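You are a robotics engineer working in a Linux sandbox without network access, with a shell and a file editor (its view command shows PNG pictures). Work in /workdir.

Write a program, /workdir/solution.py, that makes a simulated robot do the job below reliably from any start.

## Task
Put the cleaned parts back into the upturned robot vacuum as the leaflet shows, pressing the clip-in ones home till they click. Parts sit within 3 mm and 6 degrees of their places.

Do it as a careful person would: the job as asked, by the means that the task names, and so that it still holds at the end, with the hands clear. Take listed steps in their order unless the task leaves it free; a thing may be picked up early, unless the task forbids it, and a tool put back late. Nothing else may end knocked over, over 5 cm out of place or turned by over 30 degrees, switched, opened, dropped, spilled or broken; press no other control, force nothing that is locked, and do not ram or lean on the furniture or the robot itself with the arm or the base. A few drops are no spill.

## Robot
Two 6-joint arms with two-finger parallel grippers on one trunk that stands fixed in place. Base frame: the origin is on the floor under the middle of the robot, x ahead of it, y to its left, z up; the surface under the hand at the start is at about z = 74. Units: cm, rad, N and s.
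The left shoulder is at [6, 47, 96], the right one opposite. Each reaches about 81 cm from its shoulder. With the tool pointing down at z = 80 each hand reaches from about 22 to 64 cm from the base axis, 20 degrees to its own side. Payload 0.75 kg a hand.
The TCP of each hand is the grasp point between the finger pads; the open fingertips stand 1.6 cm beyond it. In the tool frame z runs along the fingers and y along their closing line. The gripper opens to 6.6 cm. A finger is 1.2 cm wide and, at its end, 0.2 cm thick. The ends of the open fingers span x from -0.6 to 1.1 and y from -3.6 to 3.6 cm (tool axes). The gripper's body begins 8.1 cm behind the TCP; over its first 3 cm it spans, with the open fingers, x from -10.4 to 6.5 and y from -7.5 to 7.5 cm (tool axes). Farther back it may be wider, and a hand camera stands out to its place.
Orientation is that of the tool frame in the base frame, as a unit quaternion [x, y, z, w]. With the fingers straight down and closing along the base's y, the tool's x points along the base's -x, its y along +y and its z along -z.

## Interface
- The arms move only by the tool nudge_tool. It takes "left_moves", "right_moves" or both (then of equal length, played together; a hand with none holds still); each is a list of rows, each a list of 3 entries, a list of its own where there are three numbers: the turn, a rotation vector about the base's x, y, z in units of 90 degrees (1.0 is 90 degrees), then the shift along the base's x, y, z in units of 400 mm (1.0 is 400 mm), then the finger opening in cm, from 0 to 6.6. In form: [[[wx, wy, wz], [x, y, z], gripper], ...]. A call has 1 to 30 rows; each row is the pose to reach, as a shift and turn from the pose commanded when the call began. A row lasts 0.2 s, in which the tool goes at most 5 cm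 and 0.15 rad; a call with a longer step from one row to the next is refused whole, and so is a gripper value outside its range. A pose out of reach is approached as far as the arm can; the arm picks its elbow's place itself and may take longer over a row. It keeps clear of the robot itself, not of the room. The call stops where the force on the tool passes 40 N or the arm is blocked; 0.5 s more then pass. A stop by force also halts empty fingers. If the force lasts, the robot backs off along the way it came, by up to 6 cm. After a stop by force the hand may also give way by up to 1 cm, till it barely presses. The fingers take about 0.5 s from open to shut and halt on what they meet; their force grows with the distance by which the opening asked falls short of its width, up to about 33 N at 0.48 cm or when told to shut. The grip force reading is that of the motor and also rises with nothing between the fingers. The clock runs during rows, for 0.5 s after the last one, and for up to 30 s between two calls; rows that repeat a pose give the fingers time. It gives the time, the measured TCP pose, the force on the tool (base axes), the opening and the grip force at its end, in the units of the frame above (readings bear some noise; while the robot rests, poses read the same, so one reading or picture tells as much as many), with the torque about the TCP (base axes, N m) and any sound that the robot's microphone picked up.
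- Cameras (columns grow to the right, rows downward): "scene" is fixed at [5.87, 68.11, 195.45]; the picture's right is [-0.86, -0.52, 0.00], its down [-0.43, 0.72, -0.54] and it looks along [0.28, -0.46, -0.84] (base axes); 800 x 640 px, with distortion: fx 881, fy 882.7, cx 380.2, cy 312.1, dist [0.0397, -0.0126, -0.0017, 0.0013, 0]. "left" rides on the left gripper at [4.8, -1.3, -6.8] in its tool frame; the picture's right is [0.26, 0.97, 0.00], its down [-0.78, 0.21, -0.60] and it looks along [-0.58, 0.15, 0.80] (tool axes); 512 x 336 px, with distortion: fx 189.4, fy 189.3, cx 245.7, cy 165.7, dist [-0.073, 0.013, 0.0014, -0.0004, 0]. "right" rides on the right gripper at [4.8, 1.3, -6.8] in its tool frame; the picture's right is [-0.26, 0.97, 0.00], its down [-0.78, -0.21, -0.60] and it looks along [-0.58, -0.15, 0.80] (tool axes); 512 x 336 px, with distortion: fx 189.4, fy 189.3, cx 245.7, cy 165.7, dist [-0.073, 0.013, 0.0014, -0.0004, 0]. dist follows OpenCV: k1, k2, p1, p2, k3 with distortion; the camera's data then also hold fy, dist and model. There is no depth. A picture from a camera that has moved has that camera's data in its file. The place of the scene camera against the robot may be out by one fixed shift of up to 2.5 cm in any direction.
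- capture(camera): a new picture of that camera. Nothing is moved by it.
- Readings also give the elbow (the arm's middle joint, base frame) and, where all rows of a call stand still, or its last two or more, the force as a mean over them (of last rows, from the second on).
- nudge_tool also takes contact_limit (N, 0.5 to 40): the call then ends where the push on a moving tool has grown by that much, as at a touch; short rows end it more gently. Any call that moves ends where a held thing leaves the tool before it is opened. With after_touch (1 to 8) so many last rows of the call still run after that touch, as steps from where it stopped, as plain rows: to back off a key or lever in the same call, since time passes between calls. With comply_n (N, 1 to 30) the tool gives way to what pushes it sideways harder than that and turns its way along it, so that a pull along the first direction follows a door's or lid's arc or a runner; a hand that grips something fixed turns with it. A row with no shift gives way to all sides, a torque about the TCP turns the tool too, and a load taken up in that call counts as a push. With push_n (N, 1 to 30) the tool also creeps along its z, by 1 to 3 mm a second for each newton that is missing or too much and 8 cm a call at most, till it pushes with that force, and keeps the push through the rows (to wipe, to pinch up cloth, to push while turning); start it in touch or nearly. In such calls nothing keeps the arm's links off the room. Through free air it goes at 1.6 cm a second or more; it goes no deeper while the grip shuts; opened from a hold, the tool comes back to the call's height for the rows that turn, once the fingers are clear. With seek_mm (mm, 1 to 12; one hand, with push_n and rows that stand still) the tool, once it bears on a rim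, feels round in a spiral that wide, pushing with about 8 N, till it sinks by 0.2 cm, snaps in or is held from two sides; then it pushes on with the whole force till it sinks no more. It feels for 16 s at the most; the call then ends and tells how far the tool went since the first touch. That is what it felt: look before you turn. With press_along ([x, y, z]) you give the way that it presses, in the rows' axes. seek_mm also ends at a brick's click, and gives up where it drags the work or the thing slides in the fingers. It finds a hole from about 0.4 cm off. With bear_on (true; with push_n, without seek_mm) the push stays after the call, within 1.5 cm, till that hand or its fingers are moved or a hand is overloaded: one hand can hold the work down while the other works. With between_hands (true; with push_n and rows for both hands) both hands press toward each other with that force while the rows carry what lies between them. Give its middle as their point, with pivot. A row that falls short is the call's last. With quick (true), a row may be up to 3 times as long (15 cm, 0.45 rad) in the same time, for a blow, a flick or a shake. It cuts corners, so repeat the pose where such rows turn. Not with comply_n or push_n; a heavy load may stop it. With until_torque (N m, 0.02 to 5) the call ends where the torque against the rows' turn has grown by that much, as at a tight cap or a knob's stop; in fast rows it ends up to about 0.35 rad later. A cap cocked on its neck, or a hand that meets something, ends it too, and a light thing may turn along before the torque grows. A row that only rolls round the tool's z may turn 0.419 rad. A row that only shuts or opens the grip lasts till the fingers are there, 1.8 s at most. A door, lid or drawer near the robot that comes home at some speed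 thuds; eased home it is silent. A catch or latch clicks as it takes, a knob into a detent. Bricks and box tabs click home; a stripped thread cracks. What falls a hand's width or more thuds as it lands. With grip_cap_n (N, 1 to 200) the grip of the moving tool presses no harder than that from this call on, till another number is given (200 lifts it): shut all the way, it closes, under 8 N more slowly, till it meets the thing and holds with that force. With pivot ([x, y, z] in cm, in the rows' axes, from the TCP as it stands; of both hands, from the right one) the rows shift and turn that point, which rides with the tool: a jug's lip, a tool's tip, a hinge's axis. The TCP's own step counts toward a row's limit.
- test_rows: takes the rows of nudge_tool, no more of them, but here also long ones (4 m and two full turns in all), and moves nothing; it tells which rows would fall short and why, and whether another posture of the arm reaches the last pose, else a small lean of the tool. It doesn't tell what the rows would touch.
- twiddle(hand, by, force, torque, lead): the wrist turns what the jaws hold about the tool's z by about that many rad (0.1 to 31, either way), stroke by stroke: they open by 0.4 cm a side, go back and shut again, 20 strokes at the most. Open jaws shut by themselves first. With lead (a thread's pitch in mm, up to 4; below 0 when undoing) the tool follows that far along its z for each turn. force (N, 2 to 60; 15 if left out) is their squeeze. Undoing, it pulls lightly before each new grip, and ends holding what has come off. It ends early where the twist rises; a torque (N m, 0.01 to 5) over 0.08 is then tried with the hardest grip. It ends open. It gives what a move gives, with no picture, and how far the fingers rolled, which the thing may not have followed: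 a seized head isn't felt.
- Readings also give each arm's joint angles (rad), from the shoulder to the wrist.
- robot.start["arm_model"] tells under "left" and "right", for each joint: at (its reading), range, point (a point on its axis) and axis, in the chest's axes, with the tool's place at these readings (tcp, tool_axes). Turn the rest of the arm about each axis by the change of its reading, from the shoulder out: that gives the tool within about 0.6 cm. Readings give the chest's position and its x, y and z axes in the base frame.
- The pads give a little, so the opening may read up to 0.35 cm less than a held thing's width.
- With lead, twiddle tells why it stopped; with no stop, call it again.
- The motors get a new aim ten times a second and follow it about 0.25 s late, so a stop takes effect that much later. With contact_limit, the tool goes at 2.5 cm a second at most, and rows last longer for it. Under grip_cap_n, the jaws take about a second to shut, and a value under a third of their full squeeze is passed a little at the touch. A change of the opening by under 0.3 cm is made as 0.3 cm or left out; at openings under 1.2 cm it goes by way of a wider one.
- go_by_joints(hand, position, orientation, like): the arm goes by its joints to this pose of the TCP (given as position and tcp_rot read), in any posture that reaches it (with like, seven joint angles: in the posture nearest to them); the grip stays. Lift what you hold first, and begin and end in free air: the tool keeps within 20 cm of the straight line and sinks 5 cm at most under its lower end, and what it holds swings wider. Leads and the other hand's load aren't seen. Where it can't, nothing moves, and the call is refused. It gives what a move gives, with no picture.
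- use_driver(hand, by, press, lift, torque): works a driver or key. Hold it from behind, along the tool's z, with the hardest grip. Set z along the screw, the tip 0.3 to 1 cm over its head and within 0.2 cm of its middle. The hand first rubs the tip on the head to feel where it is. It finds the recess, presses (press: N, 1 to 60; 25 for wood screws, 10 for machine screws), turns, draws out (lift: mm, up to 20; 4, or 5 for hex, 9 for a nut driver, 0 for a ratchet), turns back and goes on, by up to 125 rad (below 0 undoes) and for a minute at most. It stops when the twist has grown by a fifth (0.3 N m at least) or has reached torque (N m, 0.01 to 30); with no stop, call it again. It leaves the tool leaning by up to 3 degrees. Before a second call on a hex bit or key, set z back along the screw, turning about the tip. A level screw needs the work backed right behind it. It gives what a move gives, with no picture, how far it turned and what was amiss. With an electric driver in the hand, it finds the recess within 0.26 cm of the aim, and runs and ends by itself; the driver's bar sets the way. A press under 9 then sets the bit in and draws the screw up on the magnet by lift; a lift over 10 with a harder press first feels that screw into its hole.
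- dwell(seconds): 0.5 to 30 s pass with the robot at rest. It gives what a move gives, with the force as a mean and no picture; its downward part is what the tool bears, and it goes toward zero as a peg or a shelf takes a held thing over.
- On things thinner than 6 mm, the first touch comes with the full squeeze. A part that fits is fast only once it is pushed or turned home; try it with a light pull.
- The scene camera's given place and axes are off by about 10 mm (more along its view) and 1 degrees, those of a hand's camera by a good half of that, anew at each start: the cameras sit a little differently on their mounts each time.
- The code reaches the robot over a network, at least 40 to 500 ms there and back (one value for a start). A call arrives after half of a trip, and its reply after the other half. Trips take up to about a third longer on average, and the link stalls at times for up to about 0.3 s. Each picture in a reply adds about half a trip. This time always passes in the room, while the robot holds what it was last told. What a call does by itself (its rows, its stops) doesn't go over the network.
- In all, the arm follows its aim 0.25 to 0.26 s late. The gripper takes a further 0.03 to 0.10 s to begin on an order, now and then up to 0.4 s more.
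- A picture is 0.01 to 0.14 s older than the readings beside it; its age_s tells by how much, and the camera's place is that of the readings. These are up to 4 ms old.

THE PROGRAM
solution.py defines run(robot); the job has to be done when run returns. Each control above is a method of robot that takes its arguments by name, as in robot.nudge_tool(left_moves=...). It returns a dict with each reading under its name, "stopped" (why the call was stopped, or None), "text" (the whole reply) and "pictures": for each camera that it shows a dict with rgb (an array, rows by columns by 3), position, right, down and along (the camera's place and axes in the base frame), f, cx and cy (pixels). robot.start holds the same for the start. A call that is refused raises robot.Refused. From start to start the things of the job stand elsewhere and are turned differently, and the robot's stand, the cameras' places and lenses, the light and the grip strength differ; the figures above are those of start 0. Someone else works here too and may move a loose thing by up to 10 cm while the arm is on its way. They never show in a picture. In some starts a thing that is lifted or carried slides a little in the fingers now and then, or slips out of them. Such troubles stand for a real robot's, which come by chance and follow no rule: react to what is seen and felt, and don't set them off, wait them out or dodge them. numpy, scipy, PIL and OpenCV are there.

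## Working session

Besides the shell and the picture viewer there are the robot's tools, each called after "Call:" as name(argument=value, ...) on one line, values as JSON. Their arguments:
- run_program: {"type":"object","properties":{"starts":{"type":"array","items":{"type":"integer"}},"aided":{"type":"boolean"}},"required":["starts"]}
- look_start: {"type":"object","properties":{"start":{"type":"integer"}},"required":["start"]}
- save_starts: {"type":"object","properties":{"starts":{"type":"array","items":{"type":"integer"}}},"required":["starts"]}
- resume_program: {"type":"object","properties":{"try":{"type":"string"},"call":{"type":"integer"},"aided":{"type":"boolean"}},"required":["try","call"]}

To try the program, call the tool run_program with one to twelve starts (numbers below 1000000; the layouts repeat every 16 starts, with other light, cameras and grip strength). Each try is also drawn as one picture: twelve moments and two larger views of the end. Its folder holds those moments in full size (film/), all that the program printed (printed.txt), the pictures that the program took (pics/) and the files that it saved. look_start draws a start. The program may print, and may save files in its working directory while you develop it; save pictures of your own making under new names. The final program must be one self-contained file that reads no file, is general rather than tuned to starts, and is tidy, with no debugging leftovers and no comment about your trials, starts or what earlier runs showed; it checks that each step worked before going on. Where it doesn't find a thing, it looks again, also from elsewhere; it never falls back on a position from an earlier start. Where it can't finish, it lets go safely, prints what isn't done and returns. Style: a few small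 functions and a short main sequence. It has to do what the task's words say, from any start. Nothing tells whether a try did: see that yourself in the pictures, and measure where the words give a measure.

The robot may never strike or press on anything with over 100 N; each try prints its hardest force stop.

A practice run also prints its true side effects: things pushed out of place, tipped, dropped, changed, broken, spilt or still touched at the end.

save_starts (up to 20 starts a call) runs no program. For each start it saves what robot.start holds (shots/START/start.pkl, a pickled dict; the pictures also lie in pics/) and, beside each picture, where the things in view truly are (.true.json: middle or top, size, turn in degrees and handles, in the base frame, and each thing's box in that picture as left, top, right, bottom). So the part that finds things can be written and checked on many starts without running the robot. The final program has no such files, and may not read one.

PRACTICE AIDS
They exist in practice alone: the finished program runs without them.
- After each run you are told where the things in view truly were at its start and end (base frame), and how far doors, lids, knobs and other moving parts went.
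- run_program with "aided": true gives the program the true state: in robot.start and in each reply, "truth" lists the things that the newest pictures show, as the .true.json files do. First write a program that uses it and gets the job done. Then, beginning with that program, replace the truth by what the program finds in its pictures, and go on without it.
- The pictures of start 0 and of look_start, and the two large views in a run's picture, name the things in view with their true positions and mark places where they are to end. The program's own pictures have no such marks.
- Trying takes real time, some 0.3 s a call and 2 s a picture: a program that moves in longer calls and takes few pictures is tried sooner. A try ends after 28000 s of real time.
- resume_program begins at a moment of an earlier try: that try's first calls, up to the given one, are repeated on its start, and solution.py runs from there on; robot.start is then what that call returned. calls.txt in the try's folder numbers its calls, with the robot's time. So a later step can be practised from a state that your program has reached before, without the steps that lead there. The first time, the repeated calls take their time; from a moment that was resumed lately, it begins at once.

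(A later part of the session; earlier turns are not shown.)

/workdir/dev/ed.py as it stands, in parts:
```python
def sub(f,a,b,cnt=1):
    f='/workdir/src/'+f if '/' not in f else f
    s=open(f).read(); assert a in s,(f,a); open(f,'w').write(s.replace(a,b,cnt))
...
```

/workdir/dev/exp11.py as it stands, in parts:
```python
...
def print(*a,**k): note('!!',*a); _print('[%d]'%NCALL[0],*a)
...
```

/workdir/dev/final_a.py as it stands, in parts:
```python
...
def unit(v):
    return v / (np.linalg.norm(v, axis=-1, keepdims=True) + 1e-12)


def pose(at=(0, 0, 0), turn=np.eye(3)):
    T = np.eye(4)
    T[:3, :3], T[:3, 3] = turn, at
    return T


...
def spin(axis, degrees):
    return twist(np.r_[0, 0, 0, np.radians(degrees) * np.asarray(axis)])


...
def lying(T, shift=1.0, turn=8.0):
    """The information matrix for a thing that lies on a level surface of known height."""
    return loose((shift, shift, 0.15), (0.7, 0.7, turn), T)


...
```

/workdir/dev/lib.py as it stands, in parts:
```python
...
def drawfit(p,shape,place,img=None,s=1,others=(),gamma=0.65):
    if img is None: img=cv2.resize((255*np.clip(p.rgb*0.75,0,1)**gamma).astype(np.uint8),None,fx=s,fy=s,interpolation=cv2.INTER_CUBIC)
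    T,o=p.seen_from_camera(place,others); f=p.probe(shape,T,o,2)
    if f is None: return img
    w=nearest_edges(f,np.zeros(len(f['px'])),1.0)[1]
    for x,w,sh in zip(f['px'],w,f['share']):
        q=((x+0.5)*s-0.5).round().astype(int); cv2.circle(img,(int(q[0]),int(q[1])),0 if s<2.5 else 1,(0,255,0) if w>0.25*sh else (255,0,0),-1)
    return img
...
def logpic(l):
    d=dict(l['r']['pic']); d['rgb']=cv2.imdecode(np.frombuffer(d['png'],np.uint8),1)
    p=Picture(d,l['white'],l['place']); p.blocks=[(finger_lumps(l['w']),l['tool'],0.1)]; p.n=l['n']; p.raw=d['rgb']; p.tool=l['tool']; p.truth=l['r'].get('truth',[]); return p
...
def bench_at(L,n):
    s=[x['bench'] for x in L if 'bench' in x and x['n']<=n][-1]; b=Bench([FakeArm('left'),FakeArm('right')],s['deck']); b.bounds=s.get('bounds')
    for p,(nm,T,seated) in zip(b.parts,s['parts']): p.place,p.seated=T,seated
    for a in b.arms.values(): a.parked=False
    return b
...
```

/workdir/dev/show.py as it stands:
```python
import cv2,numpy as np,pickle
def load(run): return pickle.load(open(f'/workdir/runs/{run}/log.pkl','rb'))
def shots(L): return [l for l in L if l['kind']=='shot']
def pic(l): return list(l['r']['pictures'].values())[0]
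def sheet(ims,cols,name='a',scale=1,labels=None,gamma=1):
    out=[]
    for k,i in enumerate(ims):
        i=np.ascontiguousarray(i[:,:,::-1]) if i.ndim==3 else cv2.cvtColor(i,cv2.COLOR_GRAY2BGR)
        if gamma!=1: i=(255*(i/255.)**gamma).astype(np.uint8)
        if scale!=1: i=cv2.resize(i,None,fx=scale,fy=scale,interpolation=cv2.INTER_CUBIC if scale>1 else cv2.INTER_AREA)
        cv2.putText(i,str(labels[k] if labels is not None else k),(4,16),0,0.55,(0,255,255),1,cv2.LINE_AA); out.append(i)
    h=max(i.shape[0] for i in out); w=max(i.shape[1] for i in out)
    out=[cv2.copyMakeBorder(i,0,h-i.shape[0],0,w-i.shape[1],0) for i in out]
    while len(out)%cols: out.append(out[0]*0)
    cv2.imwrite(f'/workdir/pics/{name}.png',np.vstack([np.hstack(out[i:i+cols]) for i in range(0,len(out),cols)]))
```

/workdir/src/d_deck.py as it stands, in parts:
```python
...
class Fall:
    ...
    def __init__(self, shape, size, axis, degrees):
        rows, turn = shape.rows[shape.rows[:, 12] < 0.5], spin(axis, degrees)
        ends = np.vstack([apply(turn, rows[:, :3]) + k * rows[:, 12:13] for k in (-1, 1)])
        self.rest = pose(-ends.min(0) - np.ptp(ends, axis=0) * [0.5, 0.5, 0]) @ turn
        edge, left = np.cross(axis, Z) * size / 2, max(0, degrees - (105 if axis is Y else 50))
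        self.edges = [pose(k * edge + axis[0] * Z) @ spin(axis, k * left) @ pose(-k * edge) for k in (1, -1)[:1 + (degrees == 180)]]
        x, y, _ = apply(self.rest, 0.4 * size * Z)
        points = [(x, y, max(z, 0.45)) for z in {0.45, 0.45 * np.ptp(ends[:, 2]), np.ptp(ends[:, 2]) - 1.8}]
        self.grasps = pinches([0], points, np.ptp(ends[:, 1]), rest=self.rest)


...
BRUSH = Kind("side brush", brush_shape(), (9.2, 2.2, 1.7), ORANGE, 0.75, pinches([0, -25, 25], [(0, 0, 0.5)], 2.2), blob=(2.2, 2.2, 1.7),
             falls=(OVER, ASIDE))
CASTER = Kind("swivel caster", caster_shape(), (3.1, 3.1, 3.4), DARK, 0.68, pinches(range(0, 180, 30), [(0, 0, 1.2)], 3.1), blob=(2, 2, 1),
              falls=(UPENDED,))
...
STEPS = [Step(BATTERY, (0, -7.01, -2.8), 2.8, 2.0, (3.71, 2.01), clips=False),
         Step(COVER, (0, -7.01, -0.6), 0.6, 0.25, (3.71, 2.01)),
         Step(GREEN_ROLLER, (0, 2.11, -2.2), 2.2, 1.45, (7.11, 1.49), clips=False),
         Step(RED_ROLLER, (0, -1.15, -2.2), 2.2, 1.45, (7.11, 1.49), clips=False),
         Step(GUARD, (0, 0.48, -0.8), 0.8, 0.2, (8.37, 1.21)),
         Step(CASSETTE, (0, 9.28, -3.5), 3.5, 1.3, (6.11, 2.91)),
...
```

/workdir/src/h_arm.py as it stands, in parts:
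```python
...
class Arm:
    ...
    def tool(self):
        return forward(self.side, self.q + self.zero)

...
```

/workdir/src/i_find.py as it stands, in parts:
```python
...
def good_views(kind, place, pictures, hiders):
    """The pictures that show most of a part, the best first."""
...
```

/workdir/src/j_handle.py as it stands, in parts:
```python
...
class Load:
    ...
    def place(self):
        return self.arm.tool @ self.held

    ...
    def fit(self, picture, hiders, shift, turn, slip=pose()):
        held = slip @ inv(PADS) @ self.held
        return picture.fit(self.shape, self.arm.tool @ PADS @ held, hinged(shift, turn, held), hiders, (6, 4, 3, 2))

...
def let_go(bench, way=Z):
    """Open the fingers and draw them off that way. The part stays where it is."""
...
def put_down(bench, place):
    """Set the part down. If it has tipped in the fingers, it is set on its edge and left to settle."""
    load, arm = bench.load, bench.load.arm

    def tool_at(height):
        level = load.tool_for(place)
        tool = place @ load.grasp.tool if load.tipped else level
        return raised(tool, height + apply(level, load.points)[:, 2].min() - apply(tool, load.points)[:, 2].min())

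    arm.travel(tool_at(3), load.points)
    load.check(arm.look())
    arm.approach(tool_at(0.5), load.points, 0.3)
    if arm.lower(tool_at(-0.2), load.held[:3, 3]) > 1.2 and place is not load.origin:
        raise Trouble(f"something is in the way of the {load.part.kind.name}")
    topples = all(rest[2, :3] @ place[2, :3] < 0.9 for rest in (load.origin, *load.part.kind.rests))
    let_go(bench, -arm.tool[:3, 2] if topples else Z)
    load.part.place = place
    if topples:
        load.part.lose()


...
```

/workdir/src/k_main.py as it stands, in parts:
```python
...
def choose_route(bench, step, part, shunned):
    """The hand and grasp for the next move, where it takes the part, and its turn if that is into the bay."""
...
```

```bash
cd /workdir; for s in 5 7; do echo == $s; grep -n -i "caster" runs/025_start$s/trace.txt | cut -c1-200 | head -40; done; cat src/b_vision.py
```

```text
== 5
4259:[2289] locate n3 swivel caster at [54.05 20.54 73.7 ] up 1.00 TRUE ([53.9, 20.5, 75.7], 0)
4260:[2289] choose_route n0 swivel caster left w3.1 tilt -10/-10 turn 180 from [54. 21.] to [35. -2.]
4265:[2308] DROP swivel caster from [42.92  4.22 87.87]
4267:[2313] locate n2 swivel caster at [27.3 1.12 74. ] up 1.00 TRUE ([36.8, 9.3, 82.5], 91)
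4268:[2313] choose_route n0 swivel caster right w3.1 tilt 0/0 turn 0 from [27. 1.] to [35. -2.]
4271:[2322] take_stock n0 missing ['swivel caster']
4272:[2328] locate n11 swivel caster at [ 44.87 -17.26 75.56] up 0.00 TRUE ([36.8, 9.3, 82.5], 91)
4273:[2328] choose_route n0 NONE swivel caster at [ 44.87 -17.26 75.56]
4274:[2328] choose_route n0 swivel caster right w3.1 tilt -40/50 turn None from [ 38. -20.] to [ 32. -19.]
4275:[2328] choose_route n0 swivel caster right w3.1 tilt 50/-40 turn None from [ 35. -21.] to [ 43. -27.]
4276:[2328] choose_route n0 NONE swivel caster at [ 40.27 -18.94 75.56]
4277:[2328] choose_route n0 swivel caster right w3.1 tilt -40/50 turn None from [ 38. -20.] to [ 32. -19.]
4278:[2328] choose_route n0 swivel caster right w3.1 tilt -40/50 turn None from [ 40. -22.] to [ 32. -19.]
4279:[2328] choose_route n0 swivel caster right w3.1 tilt 50/-40 turn None from [ 37. -24.] to [ 43. -27.]
4280:[2328] choose_route n0 NONE swivel caster at [ 37.87 -17.26 75.56]
4281:[2328] choose_route n0 swivel caster right w3.1 tilt 45/-45 turn None from [ 35. -17.] to [ 51. -47.]
4282:[2328] choose_route n0 swivel caster right w3.1 tilt -40/50 turn None from [ 41. -20.] to [ 32. -19.]
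4283:[2328] choose_route n0 swivel caster right w3.1 tilt -40/50 turn None from [ 40. -22.] to [ 32. -19.]
4284:[2328] choose_route n0 swivel caster right w3.1 tilt 50/-40 turn None from [ 36. -20.] to [ 43. -27.]
4285:[2328] choose_route n0 swivel caster right w3.1 tilt 50/-40 turn None from [ 33. -22.] to [ 43. -27.]
4286:[2328] choose_route n0 swivel caster right w3.1 tilt 50/-40 turn None from [ 38. -23.] to [ 43. -27.]
4287:[2328] choose_route n0 swivel caster right w3.1 tilt 50/-40 turn None from [ 35. -26.] to [ 43. -27.]
4288:[2328] choose_route n0 swivel caster right w3.1 tilt -55/-55 turn None from [ 36. -17.] to [ 51. -49.]
4289:[2328] choose_route n0 swivel caster right w3.1 tilt 45/-45 turn None from [ 32. -17.] to [ 51. -47.]
4290:[2328] choose_route n0 swivel caster right w3.1 tilt -40/50 turn None from [ 41. -23.] to [ 32. -19.]
4291:[2328] choose_route n0 swivel caster right w3.1 tilt 45/-45 turn None from [ 40. -26.] to [ 51. -47.]
4292:[2328] choose_route n0 swivel caster right w3.1 tilt 45/-45 turn None from [ 40. -25.] to [ 51. -47.]
4293:[2328] choose_route n0 swivel caster right w3.1 tilt 50/-40 turn None from [ 38. -29.] to [ 43. -27.]
4294:[2328] choose_route n0 swivel caster right w3.1 tilt -40/50 turn None from [ 42. -22.] to [ 32. -19.]
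4295:[2328] choose_route n0 swivel caster right w3.1 tilt -40/50 turn None from [ 41. -23.] to [ 32. -19.]
4296:[2328] choose_route n0 swivel caster right w3.1 tilt -40/50 turn None from [ 43. -20.] to [ 32. -19.]
4297:[2328] choose_route n0 swivel caster right w3.1 tilt -40/50 turn None from [ 43. -21.] to [ 32. -19.]
4298:[2328] choose_route n0 swivel caster right w3.1 tilt 50/-40 turn None from [ 43. -19.] to [ 43. -27.]
4299:[2328] choose_route n0 swivel caster right w3.1 tilt -40/50 turn None from [ 42. -20.] to [ 32. -19.]
4300:[2328] choose_route n0 swivel caster right w3.1 tilt -40/50 turn None from [ 44. -20.] to [ 32. -19.]
4301:[2328] choose_route n0 swivel caster right w3.1 tilt -40/50 turn None from [ 44. -21.] to [ 32. -19.]
4302:[2328] choose_route n0 swivel caster right w3.1 tilt -40/50 turn None from [ 44. -22.] to [ 32. -19.]
4303:[2328] choose_route n0 swivel caster right w3.1 tilt -40/50 turn None from [ 44. -24.] to [ 32. -19.]
4304:[2328] choose_route n0 swivel caster right w3.1 tilt -40/50 turn None from [ 45. -20.] to [ 32. -19.]
4305:[2328] choose_route n0 swivel caster right w3.1 tilt -40/50 turn None from [ 46. -21.] to [ 32. -19.]
== 7
390:[1398] locate n4 swivel caster at [34.21 30.21 73.67] up 1.00 TRUE ([34.6, 29.9, 75.7], 0)
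391:[1398] choose_route n0 swivel caster left w3.1 tilt 20/20 turn 180 from [34. 30.] to [36. -7.]
396:[1419] DROP swivel caster from [34.14 30.31 87.27]
400:[1424] locate n2 swivel caster at [34.26 30.38 73.96] up 1.00 TRUE ([34.8, 30.0, 75.7], 0)
401:[1424] choose_route n0 swivel caster left w3.1 tilt -15/-15 turn 180 from [34. 30.] to [36. -7.]
421:[1485] !! DONE swivel caster


# ---------------------------------------------------------------- edge models

SOLID, ROUND, MARK = range(3)   # a corner of a body, a mere outline, a line drawn on a face
BLACK, DARK, HOLLOW, PALE, WHITE, ANY, BLUE, STEEL, SLATE, TEAL, GREEN, YELLOW, ORANGE, RED = range(14)
# Least and most brightness against the table, hue, saturation, and whether it is brighter than what lies around it.
TONES = np.array([
    (0, 0.25, 185, 0, -1), (0, 0.45, 185, 0, -1), (0, 0.6, 185, 0, -1), (0.3, 1.5, 185, 0, 0), (0.35, 1.6, 185, 0, 1),
    (0, 9, 0, -1, 0), (0.1, 0.9, 192, 0.28, 0), (0.1, 0.95, 175, 0.16, 0), (0.1, 1.1, 175, 0.1, 0),
    (0.1, 0.9, 148, 0.19, 0), (0.1, 0.9, 79, 0.26, 0), (0.15, 1.1, 18, 0.3, 0), (0.15, 1, 352.5, 0.35, 0), (0.1, 0.9, 331.5, 0.44, 0)])


class Shape:
    """Points along a body's edges, and the convex lumps (sets of planes) that it is made of."""

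    def __init__(self, step=0.25):
        self.step, self.rows, self.lumps = step, np.zeros((0, 16)), []

    def add(self, points, along, n1, n2, radius, kind, tone, gap):
        """A row holds a point, the edge's direction, its two faces' normals, its rounding, kind, tone and spacing."""
        columns = [np.broadcast_to(c, points.shape) for c in (points, along, n1, n2)]
        self.rows = np.vstack([self.rows, np.hstack(columns + [np.tile([radius, kind, tone, gap], (len(points), 1))])])
        return self

    def count(self, length, least):
        return max(least, round(length / self.step))

    def line(self, a, b, n1, n2, radius, kind, tone):
        a, b = np.array(a, float), np.array(b, float)
        length = np.linalg.norm(b - a)
        trim = min(0.12, length / 4)
        n = self.count(length - 2 * trim, 1)
        s = trim + (length - 2 * trim) * (np.arange(n)[:, None] + 0.5) / n
        return self.add(a + unit(b - a) * s, unit(b - a), n1, n2, radius, kind, tone, length / n)

    def ring(self, frame, size, z, radius, kind, tone, face=1):
        n = self.count(2 * np.pi * size, 12)
        a = 2 * np.pi * np.arange(n)[:, None] / n
        u, v, w = frame[:3, :3].T
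        out = np.cos(a) * u + np.sin(a) * v
        return self.add(frame[:3, 3] + out * (size - radius) + w * (z - face * radius), np.cross(w, out),
                        face * w, out, radius, kind, tone, 2 * np.pi * size / n)

    def patch(self, x, y, z, tone, frame=pose()):
        for k, (u, v) in enumerate(((x, y), (y, x))):
            for side in (0, 1):
                a = np.full((2, 3), float(z))
                a[:, k], a[:, 1 - k] = u, v[side]
                self.line(*apply(frame, a), frame[:3, 2], frame[:3, 1 - k] * (2 * side - 1), 0, MARK, tone)
        return self

    def box(self, x, y, z, radius, tone, kind=SOLID):
        core = np.array([x, y, z], float) + [radius, -radius]
        for k, si, sj in np.ndindex(3, 2, 2):
            i, j, a = (k + 1) % 3, (k + 2) % 3, np.zeros((2, 3))
            a[:, k], a[:, i], a[:, j] = core[k], core[i, si], core[j, sj]
            self.line(*a, np.eye(3)[i] * (2 * si - 1), np.eye(3)[j] * (2 * sj - 1), radius, kind, tone)
        return self.block(x, y, z, 0.03 + 0.3 * radius)

    def drum(self, frame, size, z, radius, tone, rims=(0, 1)):
        u, v, w = frame[:3, :3].T
        for end in rims:
            self.ring(frame, size, z[end], radius, SOLID, tone, 2 * end - 1)
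        for n1, n2 in ((u, v), (v, -u), (-u, -v), (-v, u)):
            self.line(frame[:3, 3] + w * (z[0] + radius), frame[:3, 3] + w * (z[1] - radius), n1, n2, size, ROUND, tone)
        a = np.arange(12)[:, None] * np.pi / 6
        normals = np.r_[np.cos(a) * u + np.sin(a) * v, [-w, w]]
        far = np.r_[[0.965 * size] * 12, -z[0], z[1]] - 0.03 - 0.3 * radius
        self.lumps.append(np.c_[normals, far + normals @ frame[:3, 3]])
        return self

    def block(self, x, y, z, shrink=0.0):
        ends = np.array([x, y, z], float)
        self.lumps.append(np.c_[np.r_[-np.eye(3), np.eye(3)], np.r_[-ends[:, 0], ends[:, 1]] - shrink])
        return self

    def hull(self, points, shrink=0.0):
        planes = np.unique(ConvexHull(points).equations.round(5), axis=0)
        self.lumps.append(np.c_[planes[:, :3], -planes[:, 3] - shrink])
        return self

    def facets(self, points, tone):
        hull = ConvexHull(points)
        normals = hull.equations[:, :3]
        for (i, k), j in np.ndenumerate(hull.neighbors):
            if j > i and normals[i] @ normals[j] < 0.999:
                self.line(*points[np.delete(hull.simplices[i], k)], normals[i], normals[j], 0, ROUND, tone)
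        return self.hull(points, 0.03)

    def hides(self, eye, points, margin=0.0):
        hidden, rays = np.zeros(len(points), bool), points - eye
        for planes in self.lumps:
            room = (planes[:, 3] + margin - planes[:, :3] @ eye)[:, None]
            rate = planes[:, :3] @ rays.T
            t = room / np.where(np.abs(rate) < 1e-9, 1e-9, rate)
            hidden |= np.where(rate < 0, t, 0).max(0) < np.where(rate >= 0, t, 1).min(0)
        return hidden

    def room(self, points):
        """About how far the points lie outside the body."""
        return np.min([(points @ planes[:, :3].T - planes[:, 3]).max(-1) for planes in self.lumps], axis=0)

    def extent(self):
        return np.linalg.norm(self.rows[:, :3], axis=1).max() + 1 if len(self.rows) else np.inf

    def outline(self, T, others=()):
        """Rows seen by a camera that has the body at T; for every row its point, outward way and whether it is outline."""
        p, along, n1, n2 = self.rows[:, :12].reshape(-1, 4, 3).transpose(1, 0, 2)
        radius, kind = self.rows[:, 12], self.rows[:, 13]
        eye = inv(T)[:3, 3]
        view = unit(p - eye)
        f1, f2 = (n1 * view).sum(1) < 0, (n2 * view).sum(1) < 0
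        out = np.cross(along, p - eye)
        grown = radius / np.sqrt(np.clip(1 - radius ** 2 / ((out ** 2).sum(1) + 1e-9), 0.3, 1))
        out = unit(out) * np.where((out * np.where((kind == MARK)[:, None], n2, n1 + n2)).sum(1) < 0, -1, 1)[:, None]
        rim = (f1 != f2) & (kind != MARK)
        at = p + np.where(rim[:, None], out * grown[:, None], unit(n1 + n2) * radius[:, None])
        seen = np.where(kind == MARK, (n1 * view).sum(1) < -0.15, rim | (f1 & f2 & (kind == SOLID)))
        seen = np.flatnonzero(seen & (apply(T, at)[:, 2] > 1.5))
        seen = seen[~self.hides(eye, at[seen])]
        for other, place, margin in others:
            to = inv(place)
            seen = seen[~other.hides(to[:3, 3], apply(to @ T, at[seen]), margin)]
        return seen, at, out, rim | (kind == MARK)


def likeness(rgb, tone, lenient=1.0):
    """How well colours match a tone (0 to 1), and how strongly they show it."""
    least, most, hue, full, bright = tone
    total = rgb.sum(-1) + 0.05
    u, v = (rgb[..., 0] - rgb[..., 2]) / total, (2 * rgb[..., 1] - rgb[..., 0] - rgb[..., 2]) / total / 1.732
    along = u * np.cos(np.radians(hue)) + v * np.sin(np.radians(hue))
    across = v * np.cos(np.radians(hue)) - u * np.sin(np.radians(hue))
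    coloured = ((along - np.clip(along, 0.62 * full / lenient, 1.5 * full * max(1, lenient - 0.3))) / (0.15 * full + 1e-6)) ** 2
    coloured += (across / (0.012 + 0.07 * np.abs(along)) / lenient) ** 2
    grey = np.maximum(np.hypot(along - 0.02, across) - 0.03, 0) ** 2 / (0.03 * lenient ** 2) ** 2
    off = (total / 3 - np.clip(total / 3, least, most)) ** 2 / 0.1 ** 2 + np.where(full > 0, coloured, grey * (full == 0))
    return np.exp(-0.5 * off), np.where(full > 0, along, bright * total / 3)


def table_white(rgb):
    """The colour of the table, taken as the bright end of the picture's greys."""
    px = np.float32(rgb[::3, ::3].reshape(-1, 3))
    px = px[np.ptp(px, axis=1) < 0.22 * px.max(1)]
    level = px.mean(1)
    low, high = np.percentile(level, [80, 97])
    return np.median(px[(level >= low) & (level <= high)], axis=0)


class Picture:
    """A picture in units of the table's white, with the camera's place and the things that block its view."""

    def __init__(self, data, white, place=None):
        self.f, self.c = np.array([data["f"], data.get("fy", data["f"])]), np.array([data["cx"], data["cy"]])
        self.dist, self.place, self.blocks, self.maps = np.array(data.get("dist", np.zeros(5))), place, [], {}
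        if place is None:
            u, _, v = np.linalg.svd(np.array([data["right"], data["down"], data["along"]]).T)
            self.place = pose(data["position"], u @ v)
        self.rgb = cv2.GaussianBlur(np.float32(data["rgb"]), (0, 0), 0.7) / np.float32(white)

    def project(self, points):
        xy = points[..., :2] / np.maximum(points[..., 2:], 0.3)
        x, y = xy[..., 0], xy[..., 1]
        r2 = np.minimum(x * x + y * y, 3.5)
        k1, k2, p1, p2, k3 = self.dist
        xy = xy * (1 + r2 * (k1 + r2 * (k2 + r2 * k3)))[..., None]
        xy += np.stack([2 * p1 * x * y + p2 * (r2 + 2 * x * x), p1 * (r2 + 2 * y * y) + 2 * p2 * x * y], -1)
        return xy * self.f + self.c

    def inside(self, px, border=3):
        return np.all((px > border) & (px < np.array(self.rgb.shape[1::-1]) - 1 - border), axis=-1)

    def sample(self, px):
        return cv2.remap(self.rgb, np.float32(px), None, cv2.INTER_LINEAR, borderMode=cv2.BORDER_REPLICATE)

    def seen_from_camera(self, place, others):
        to = inv(self.place)
        return to @ place, [(shape, to @ T, margin) for shape, T, margin in [*self.blocks, *others]]

    def probe(self, shape, T, others, reach):
        """Look for each edge point along its normal: places (pixels), their scores, and how the pose moves them."""
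        seen, at, out, rim = shape.outline(T, others)
        px = self.project(apply(T, at[seen]))
        seen, px = seen[self.inside(px)], px[self.inside(px)]
        if len(seen) < 6:
            return None
        at, out, rim, rows = at[seen], out[seen], rim[seen], shape.rows[seen]
        along = self.project(apply(T, at + 0.01 * rows[:, 3:6])) - px
        share = np.minimum(1, np.linalg.norm(along, axis=1) * 25 * rows[:, 15]) * np.where(rim, 1, 0.3)
        along = unit(along)
        normal = along[:, ::-1] * [1, -1]
        normal *= np.sign(((self.project(apply(T, at + 0.01 * out)) - px) * normal).sum(1))[:, None]
        offsets = np.arange(-reach - 2, reach + 3)
        grid = px[:, None] + offsets[:, None] * normal[:, None]
        rgb = sum(self.sample(grid + k * along[:, None]) for k in (-1.3, 0, 1.3)) / 3
        jump = np.linalg.norm(rgb[:, 2:] - rgb[:, :-2], axis=2)
        a, b, c = jump[:, :-2], jump[:, 1:-1], jump[:, 2:]
        where = offsets[2:-2] + np.clip(0.5 * (a - c) / np.minimum(a - 2 * b + c, -1e-6), -0.5, 0.5)
        inner, outer = rgb[:, :-4], rgb[:, 4:]
        contrast = b / (0.1 + (inner + outer).mean(2) / 2)
        score = (b >= a) * (b > c) * contrast ** 2 / (contrast ** 2 + 0.15 ** 2) * self.inside(grid[:, 2:-2], 1)
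        tone = TONES[rows[:, 14].astype(int)].T[:, :, None]
        (own, strong), (beyond, weak) = likeness(inner, tone, 1.7), likeness(outer, tone, 1.7)
        score *= own * np.where(rim[:, None], np.where(strong >= weak, 1, 0.15), 0.8 * beyond)
        slope = np.stack([((self.project(apply(T, at + 0.001 * e)) - px) * normal).sum(1) for e in np.eye(3)], 1) * 1000
        return dict(J=np.c_[slope, np.cross(at, slope)], where=where, score=score, share=share, seen=seen, px=px, normal=normal)

    def fit(self, shape, expected, info, others=(), reaches=(10, 5, 3, 2), start=None):
        """Pull a shape onto the picture's edges, held by the prior (expected, info)."""
        T0, others = self.seen_from_camera(expected, others)
        T = T0 if start is None else inv(self.place) @ start
        for reach in reaches:
            found = self.probe(shape, T, others, reach)
            if found is None:
                return Fit(expected, 0.0, 0.0, np.zeros((6, 6)))
            J, x, off = found["J"], np.zeros(6), untwist(inv(T0) @ T)
            for width in np.array([0.6, 0.45, 0.35, 0.3]) * reach + 0.2:
                where, weight = nearest_edges(found, J @ x, width)
                H = 2 * (J.T * weight) @ J
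                x = np.linalg.solve(H + info, 2 * (J.T * weight) @ where - info @ off)
            T = T @ twist(x)
        amount = found["share"].sum()
        return Fit(self.place @ T, nearest_edges(found, J @ x, 1.0)[1].sum() / amount, amount, H)

    def edge_maps(self, spread):
        """For eight directions, how near each pixel is to an edge that runs that way."""
        if spread not in self.maps:
            gx, gy = (cv2.Sobel(self.rgb, cv2.CV_32F, i, 1 - i, scale=0.25) for i in (1, 0))
            level = 0.1 + cv2.blur(self.rgb, (5, 5)).mean(2)
            slopes = [np.linalg.norm(gx * np.cos(a) + gy * np.sin(a), axis=2) / level for a in np.arange(8) * np.pi / 8]
            edges = [np.float32(np.maximum(slopes[k] - 2 * slopes[k - 4], 0)) ** 2 for k in range(8)]
            edges = [cv2.dilate(e / (e + 0.12 ** 2), np.ones((spread, spread))) for e in edges]
            self.maps[spread] = np.float16([cv2.GaussianBlur(e, (0, 0), spread / 2.5) for e in edges])
        return self.maps[spread]

    def sweep(self, shape, place, shifts, spread, others=()):
        """How well the shape's outline meets edges at each of these shifts (in its own axes)."""
        T, others = self.seen_from_camera(place, others)
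        seen, at, _, rim = shape.outline(T, others)
        seen = seen[rim[seen] & self.inside(self.project(apply(T, at[seen])))]
        seen = seen[::max(1, len(seen) // 120)]
        if len(seen) < 6:
            return np.zeros(len(shifts))
        points, maps = apply(T, at[seen]), self.edge_maps(spread)
        way = self.project(apply(T, at[seen] + 0.01 * shape.rows[seen, 3:6])) - self.project(points)
        bins = np.round(np.arctan2(way[:, 0], -way[:, 1]) * 8 / np.pi).astype(int) % 8
        px = np.round(self.project(points + (shifts @ T[:3, :3].T)[:, None])).astype(int)
        return maps[bins, px[..., 1].clip(0, maps.shape[1] - 1), px[..., 0].clip(0, maps.shape[2] - 1)].mean(1, float)

    def search(self, shape, place, info, span, turns, others=(), tries=3):
        """Fit a shape that may lie up to span cm to the side of the given place, and be turned by any of these turns."""
        pixel = np.linalg.norm(place[:3, 3] - self.place[:3, 3]) / self.f[0]
        grid = steps(np.ceil(span / 3 / pixel) * 3 * pixel, 3 * pixel)
        shifts, starts = lattice(grid, grid, [0]), []
        for turn in turns:
            T = turned(place, turn, (shape.rows[:, :3].min(0) + shape.rows[:, :3].max(0)) / 2)
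            score = self.sweep(shape, T, shifts @ T[:3, :3], 5, others)
            starts.append((score.max(), pose(shifts[score.argmax()]) @ T))
        starts = [T for _, T in sorted(starts, key=lambda s: -s[0])[:tries]]
        return max((self.fit(shape, T, info, others, (8, 5, 3, 2)) for T in starts), key=lambda fit: fit.quality)

    def shows(self, points, others=()):
        """Which of these points of the room are in the picture and not hidden, and their pixels."""
        local = apply(inv(self.place), points)
        px = self.project(local)
        seen = self.inside(px) & (local[:, 2] > 0.55 * np.linalg.norm(local, axis=1))
        for shape, place, margin in [*self.blocks, *others]:
            to = inv(place)
            seen[seen] = ~shape.hides(apply(to, self.place[:3, 3]), apply(to, points[seen]), margin)
        return seen, px


class Fit:
    """A pose, the share of the visible edges that agree with it, their amount, and the information they give."""

    def __init__(self, place, quality, amount, info):
        self.place, self.quality, self.amount, self.info = place, quality, amount, info


def nearest_edges(found, guess, width):
    weight = found["score"] * np.exp(-0.5 * ((found["where"] - guess[:, None]) / width) ** 2)
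    best = weight.argmax(1)[:, None]
    return np.take_along_axis(found["where"], best, 1)[:, 0], np.take_along_axis(weight, best, 1)[:, 0] * found["share"]
```

View /workdir/pics/a.png

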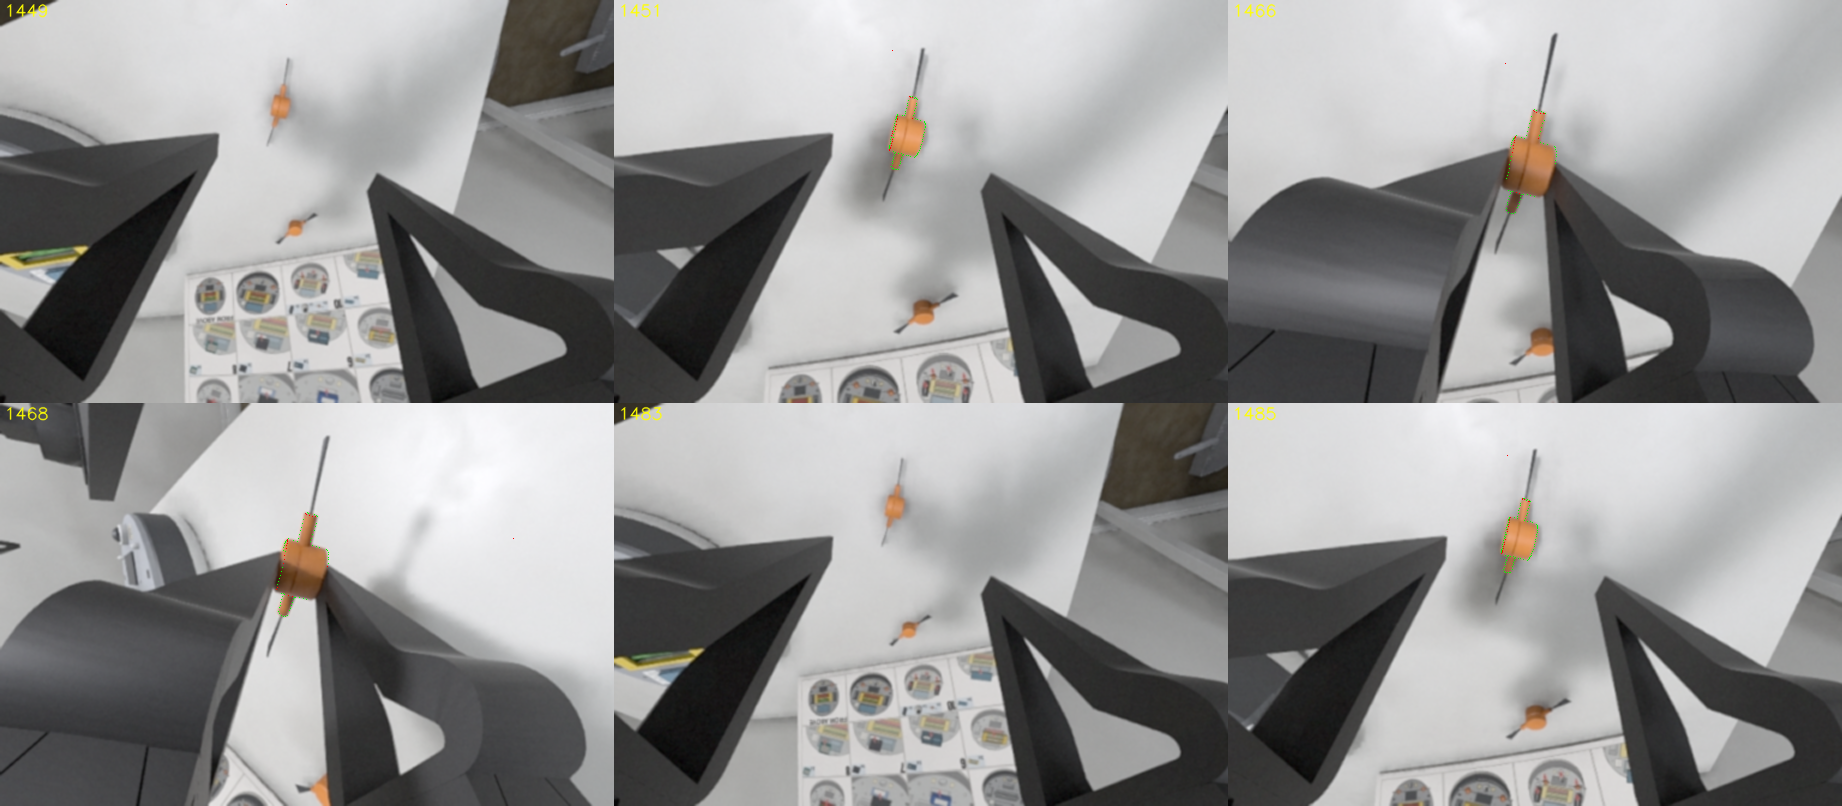

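```bash
cd /workdir; sed -n 25,80p dev/exp10.py; grep -h "locate.*TRUE" runs/02[345]_start*/trace.txt | grep -v ", 0)$" | awk '{$1="";$2="";$3="";print}' | sed -E 's/ at .* up/ up/; s/\(\[.*\],/ /' | sort | uniq -c | sort -k2 | head -70; cat dev/ed.py
```

```text
        put_down(b,r[0][2])
        if len(r)==1:
            if part.place is not None: part.lose()
            return
    raise Trouble('upset failed')
def snapshots(b,part,tag):
    at=part.last_seen; P=photograph(b,nearer_side(at),np.array([(0,0,0),(6,8,0),(6,-8,0),(-7,0,0)])+(*at[:2],TABLE),26)
    t=true_now(part.kind,at); P+=photograph(b,nearer_side(at),[np.array((*t['centre'][:2],TABLE))],22); t=true_now(part.kind,at)
    note('SHOT',tag,part.kind.name,[p.n for p in P],t); snap(b); LOG[-1]['shot']=(tag,part.kind.name,[p.n for p in P],t)
    rests=[pose()]+[f.rest for f in part.kind.falls]
    tl=lambda R:np.degrees(np.arccos(np.clip(R[2,2],-1,1)))
    rests=[R for R in rests if abs(tl(R)-t['tilt'])<20 and abs(np.ptp(part.kind.heights(R))-np.ptp(t['foot_top_z']))<1.3]
    if not rests: raise Trouble('unknown attitude')
    old=dict(WAY_ROUND)
    if rests[0][2,2]<.9: WAY_ROUND.clear()
    fit=examine(part.kind,pose((*t['centre'][:2],TABLE))@rests[0],P,b.casing,1.0,range(0,360,6)); WAY_ROUND.update(old)
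    part.place=fit.place; note('FIT q%.2f'%fit.quality,fmt(fit.place))
def right_it(b,step,part):
    sh=[]
    for _ in range(6):
        if not part.fall: return
        m=take_up(b,step,part,sh)
        if m is not None: put_down(b,m[2]); sh.pop()
        if part.place is not None: part.lose()
        snapshots(b,part,'after')
def trial(b,kind,how):
    step=next(s for s in STEPS if s.kind is kind)
    parts=[p for p in b.parts if p.kind is kind and p.place is not None and p.place[2,2]>.9]
    if not parts: return
    part=min(parts,key=lambda p:p.place[0,3]); old=dict(WAY_ROUND)
    try:
        H=kind.size[2]; mid=pinches([0],[(0,0,max(.45,.45*H))],kind.size[1])
        if how=='over': reorient(b,part,[spin(Y,105),spin(Y,-105)] if kind is not CASSETTE else [spin(Y,110),spin(Y,-110)],mid)
        if how=='upended': reorient(b,part,[spin(Y,90)],mid)
        if how=='140': reorient(b,part,[spin(Y,110)],pinches([0],[(0,0,.9)],3.1),0.5)
        if how=='aside' and kind is CASSETTE: reorient(b,part,[spin(X,90),spin(X,-90)],pinches([90],[(0,0,2.7)],.25))
        if how=='aside' and kind is BRUSH: reorient(b,part,[spin(X,56),spin(X,-56)],mid,1.2)
        if how=='aside' and kind is BATTERY:
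            reorient(b,part,[spin(Y,90)],mid); snapshots(b,part,'upended')
            R=grounded(kind,pose((0,0,0),spin(Y,90*np.sign(-part.place[2,0]))[:3,:3]))
            reorient(b,part,[spin(X,90),spin(X,-90)],pinches([90],[(0,0,4.2)],2.0,rest=R))
        snapshots(b,part,how); right_it(b,step,part)
    except Trouble as t:
        print(kind.name,how,t)
        try: free_hands(b,step)
        except Trouble as t: print(t); b.load and let_go(b)
    print('RESULT',kind.name,how,None if part.place is None else round(part.place[2,2],2))
_take=take_stock
PLANS=[[(BATTERY,'over'),(COVER,'over'),(CASTER,'upended'),(BRUSH,'over'),(PLEATED,'over'),(LID,'over'),(CASSETTE,'over')],
       [(BATTERY,'aside'),(COVER,'over'),(CASTER,'140'),(BRUSH,'aside'),(PLEATED,'over'),(LID,'over'),(CASSETTE,'aside')]]
def _run(robot):
    b=Bench([Arm(robot,s) for s in SHOULDER]); b.deck=b.home=calibrate(b.arms.values()); survey(b); b.mark_bounds()
    for kind,how in PLANS[int(b.deck[1,3]>-7.1)]: trial(b,kind,how)
    leave(b,STEPS[0])
def run(robot):
    try: _run(Spy(robot))
      1    battery cover up -1.00 TRUE   177)
     68    battery cover up 1.00 TRUE   180)
      1    battery pack up -0.00 TRUE   90)
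      1    battery pack up -1.00 TRUE   106)
      6    battery pack up -1.00 TRUE   180)
      2    battery pack up 0.00 TRUE   90)
      2    cassette lid up 0.99 TRUE   180)
      4    cassette lid up 1.00 TRUE   180)
      1    dust cassette up 0.98 TRUE   11)
      1    foam filter up 0.91 TRUE   18)
      1    foam filter up 0.91 TRUE   19)
      1    foam filter up 0.92 TRUE   18)
      2    foam filter up 0.93 TRUE   18)
      1    green roller up 0.91 TRUE None
      1    green roller up 0.99 TRUE None
     25    green roller up 1.00 TRUE None
      3    pleated filter up -1.00 TRUE   180)
      1    pleated filter up 0.95 TRUE   39)
      2    red roller up 0.86 TRUE None
      2    red roller up 0.88 TRUE None
     19    red roller up 1.00 TRUE None
      1    roller guard up 1.00 TRUE   2)
     15    side brush up -0.00 TRUE   87)
      4    side brush up -0.00 TRUE   90)
      5    side brush up -0.01 TRUE   90)
      3    side brush up -1.00 TRUE   180)
      6    side brush up 0.00 TRUE   87)
      4    side brush up 0.00 TRUE   90)
      2    side brush up 1.00 TRUE   14)
      3    side brush up 1.00 TRUE   16)
      1    side brush up 1.00 TRUE   9)
      4    swivel caster up -0.00 TRUE   91)
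      5    swivel caster up -0.01 TRUE   91)
      1    swivel caster up 0.00 TRUE   91)
      1    swivel caster up 0.05 TRUE   82)
      1    swivel caster up 0.89 TRUE   84)
      1    swivel caster up 1.00 TRUE   91)
      8    wheel unit up -0.00 TRUE None
      5    wheel unit up -0.01 TRUE None
      2    wheel unit up -0.02 TRUE None
      1    wheel unit up -0.03 TRUE None
      8    wheel unit up 0.00 TRUE None
      7    wheel unit up 0.01 TRUE None
      1    wheel unit up 0.97 TRUE None
     29    wheel unit up 1.00 TRUE None
def sub(f,a,b,cnt=1):
    f='/workdir/src/'+f if '/' not in f else f
    s=open(f).read(); assert a in s,(f,a); open(f,'w').write(s.replace(a,b,cnt))
def between(f,a,b,new):
    f='/workdir/src/'+f if '/' not in f else f
    s=open(f).read(); i=s.index(a); j=s.index(b,i) if b else len(s); open(f,'w').write(s[:i]+new+s[j:])
```

```bash
cd /workdir; grep -n -i "caster" runs/025_start5/trace.txt | grep -v choose_route | cut -c1-200 | head -60; grep -l "36.5, 17.8" runs/02[345]*/trace.txt
```

```text
4259:[2289] locate n3 swivel caster at [54.05 20.54 73.7 ] up 1.00 TRUE ([53.9, 20.5, 75.7], 0)
4265:[2308] DROP swivel caster from [42.92  4.22 87.87]
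4267:[2313] locate n2 swivel caster at [27.3 1.12 74. ] up 1.00 TRUE ([36.8, 9.3, 82.5], 91)
4271:[2322] take_stock n0 missing ['swivel caster']
4272:[2328] locate n11 swivel caster at [ 44.87 -17.26 75.56] up 0.00 TRUE ([36.8, 9.3, 82.5], 91)
4308:[2344] drag n16 swivel caster by [-9.4 -3.42 0. ] TRUE deck xy [-11.4 -8.9] foot -0.7 yaw 72 tilt 91 vac [47.2, -0.7] -82.0
4309:[2347] locate n3 swivel caster at [ 27.56 -14.85 75.55] up -0.00 TRUE ([36.8, 9.3, 82.5], 91)
4313:[2351] take_stock n0 missing ['swivel caster']
4314:[2357] take_stock n0 missing ['swivel caster', 'side brush']
4315:[2360] take_stock n0 missing ['swivel caster']
4316:[2401] take_stock n0 missing ['swivel caster']
4318:[2401] !! the swivel caster was not found
4321:[2415] !! the swivel caster is not in its bay
4322:[2417] take_stock n0 missing ['swivel caster', 'side brush']
4323:[2423] take_stock n0 missing ['swivel caster', 'side brush']
4324:[2426] take_stock n0 missing ['swivel caster']
4325:[2467] take_stock n0 missing ['swivel caster']
4327:[2467] !! the swivel caster was not found
4330:[2480] !! the swivel caster is not in its bay
4332:[2485] locate n5 swivel caster at [21.29 -5.01 75.55] up -0.00 TRUE ([36.8, 9.3, 82.5], 91)
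4336:[2492] take_stock n0 missing ['swivel caster', 'side brush']
4337:[2498] take_stock n0 missing ['swivel caster', 'side brush']
4338:[2502] take_stock n0 missing ['swivel caster']
4339:[2543] take_stock n0 missing ['swivel caster']
4341:[2543] !! the swivel caster was not found
4344:[2556] !! the swivel caster is not in its bay
4346:[2561] locate n5 swivel caster at [38.62 13.99 75.55] up -0.00 TRUE ([36.8, 9.3, 82.5], 91)
4381:[2561] !! FAILED the swivel caster could not be brought to its place
```

```bash
cd /workdir/dev; cat > /tmp/o.py <<'E'
from lib import *
L=load('025_start5')
snaps=[(x['n'],[T for nm,T,s in x['bench']['parts'] if nm=='swivel caster'][0]) for x in L if 'bench' in x and 2310<=x['n']<=2562]
for n,T in snaps: print(n,None if T is None else T[:3,3])
ims=[];lab=[]
for n,T in snaps:
    if T is None: continue
    P=[logpic(l) for l in L if l['call']=='capture' and 'place' in l and n-8<=l['n']<=n]
    b=bench_at(L,n)
    V=good_views(CASTER,T,P,b.casing)
    for p in V[:1]:
        f=p.fit(CASTER.shape,T,lying(T),b.casing,(3,2))
        ims.append(drawfit(p,CASTER.shape,T,s=1.2,others=b.casing)); lab.append('%d q%.2f a%.0f'%(p.n,f.quality/CASTER.usual,f.amount))
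sheet(ims[:6],3,'a',labels=lab[:6])
E
PYTHONPATH=.:$PYTHONPATH python3 /tmp/o.py
```

```text
2313 [27.297  1.123 73.998]
2328 [ 45.565 -21.204  75.564]
2347 [ 27.555 -14.852  75.55 ]
2401 None
2467 None
2485 [21.291 -5.014 75.551]
2543 None
2561 [34.622 13.99  75.55 ]
```

View /workdir/pics/a.png

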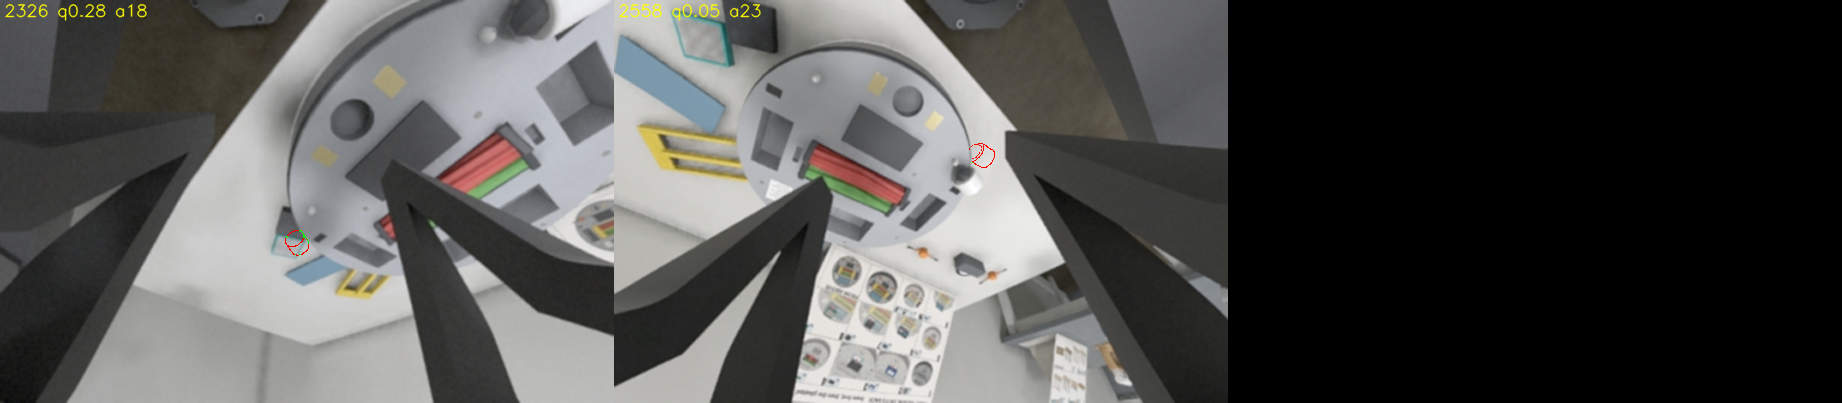

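```bash
cd /workdir; cp -r src src_025; cd dev; python3 - <<'E'
from ed import *
sub('d_deck.py',"pose(k * edge + axis[0] * Z) @ spin(axis, k * left)","pose(k * edge) @ spin(axis, k * left)")
sub('d_deck.py',"np.ptp(ends[:, 1]), rest=self.rest)","np.ptp(ends[:, 1]), rest=self.rest, room=1.8 if axis is Y else 0.8)")
sub('j_handle.py',"""    let_go(bench, -arm.tool[:3, 2] if topples else Z)
""","""    back = -arm.tool[:3, 2] * [1, 1, abs(arm.tool[2, 1]) < 0.5]     # a finger that lies on top goes off level, and so draws it over
    let_go(bench, unit(back) if topples else Z)
""")
E
sed -n 1,24p exp10.py; sed -n 80,100p exp10.py; cat > /tmp/f.py <<'E'
from lib import *
L=load('025_start12'); b=bench_at(L,1449)
step=STEPS[-2]; part=[p for p in b.parts if p.kind is BRUSH and p.fall][0]
t=time.time(); r=choose_route(b,step,part,[]); print(time.time()-t, r and (r[0],r[1].width,(part.place@r[1].tool).round(2),(r[2]@r[1].tool).round(2),r[2].round(2)))
E
PYTHONPATH=.:$PYTHONPATH python3 /tmp/f.py
```

```text
# ======== dev: turn parts over on purpose, photograph, right them
def print(*a,**k): note('!!',*a); _print('[%d]'%NCALL[0],*a)
class Duck: pass
def grounded(kind,turn):
    rows=kind.shape.rows[kind.shape.rows[:,12]<0.5]; ends=np.vstack([apply(turn,rows[:,:3])+k*rows[:,12:13] for k in (-1,1)])
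    return pose(-ends.min(0)-np.ptp(ends,axis=0)*[.5,.5,0])@turn
def true_now(kind,near):
    for l in LOG[::-1]:
        c=[t for t in l['r'].get('truth',[]) if t['name']==kind.name]
        if c and l['call']=='capture': return min(c,key=lambda t:np.linalg.norm(np.array(t['centre'])-near))
def reorient(b,part,turns,grasps,lift=0):
    d=Duck(); d.grasps=grasps
    for _ in range(5):
        spots=[s for s in resting_spots(b,part) if s[2,2]>.99 and abs(s[2,3]-TABLE)<.01]
        now=grounded(part.kind,pose((0,0,0),part.place[:3,:3])); 
        goals=[s@raised(grounded(part.kind,t),lift) for s in spots for t in turns]
        r=plan_route(d,part.place,goals,[s@now for s in spots],b.obstacles(part))
        if not r: raise Trouble('no route to upset it')
        note('UPSET',part.kind.name,len(r),r[0][0],tiltof(part.place@r[0][1].tool),tiltof(r[0][2]@r[0][1].tool))
        if not pick(b,r[0][0],part,r[0][1]):
            if part.place is None: locate(b,part)
            continue
    try: _run(Spy(robot))
    except Exception: note(traceback.format_exc()); _print('CRASH')
    finally: save(); note('END cpu',time.process_time())
0.6655442714691162 ('left', np.float64(1.65), array([[-0.86,  0.5 , -0.07, 43.12],
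       [ 0.5 ,  0.87,  0.05, 25.95],
       [ 0.09,  0.  , -1.  , 76.59],
       [ 0.  ,  0.  ,  0.  ,  1.  ]]), array([[ 0.83, -0.32,  0.46, 38.87],
       [-0.56, -0.56,  0.62, 19.34],
       [ 0.06, -0.77, -0.64, 76.19],
       [ 0.  ,  0.  ,  0.  ,  1.  ]]), array([[-0.87, -0.38,  0.32, 39.63],
       [ 0.5 , -0.66,  0.56, 19.72],
       [ 0.  ,  0.64,  0.77, 74.71],
       [ 0.  ,  0.  ,  0.  ,  1.  ]]))
```

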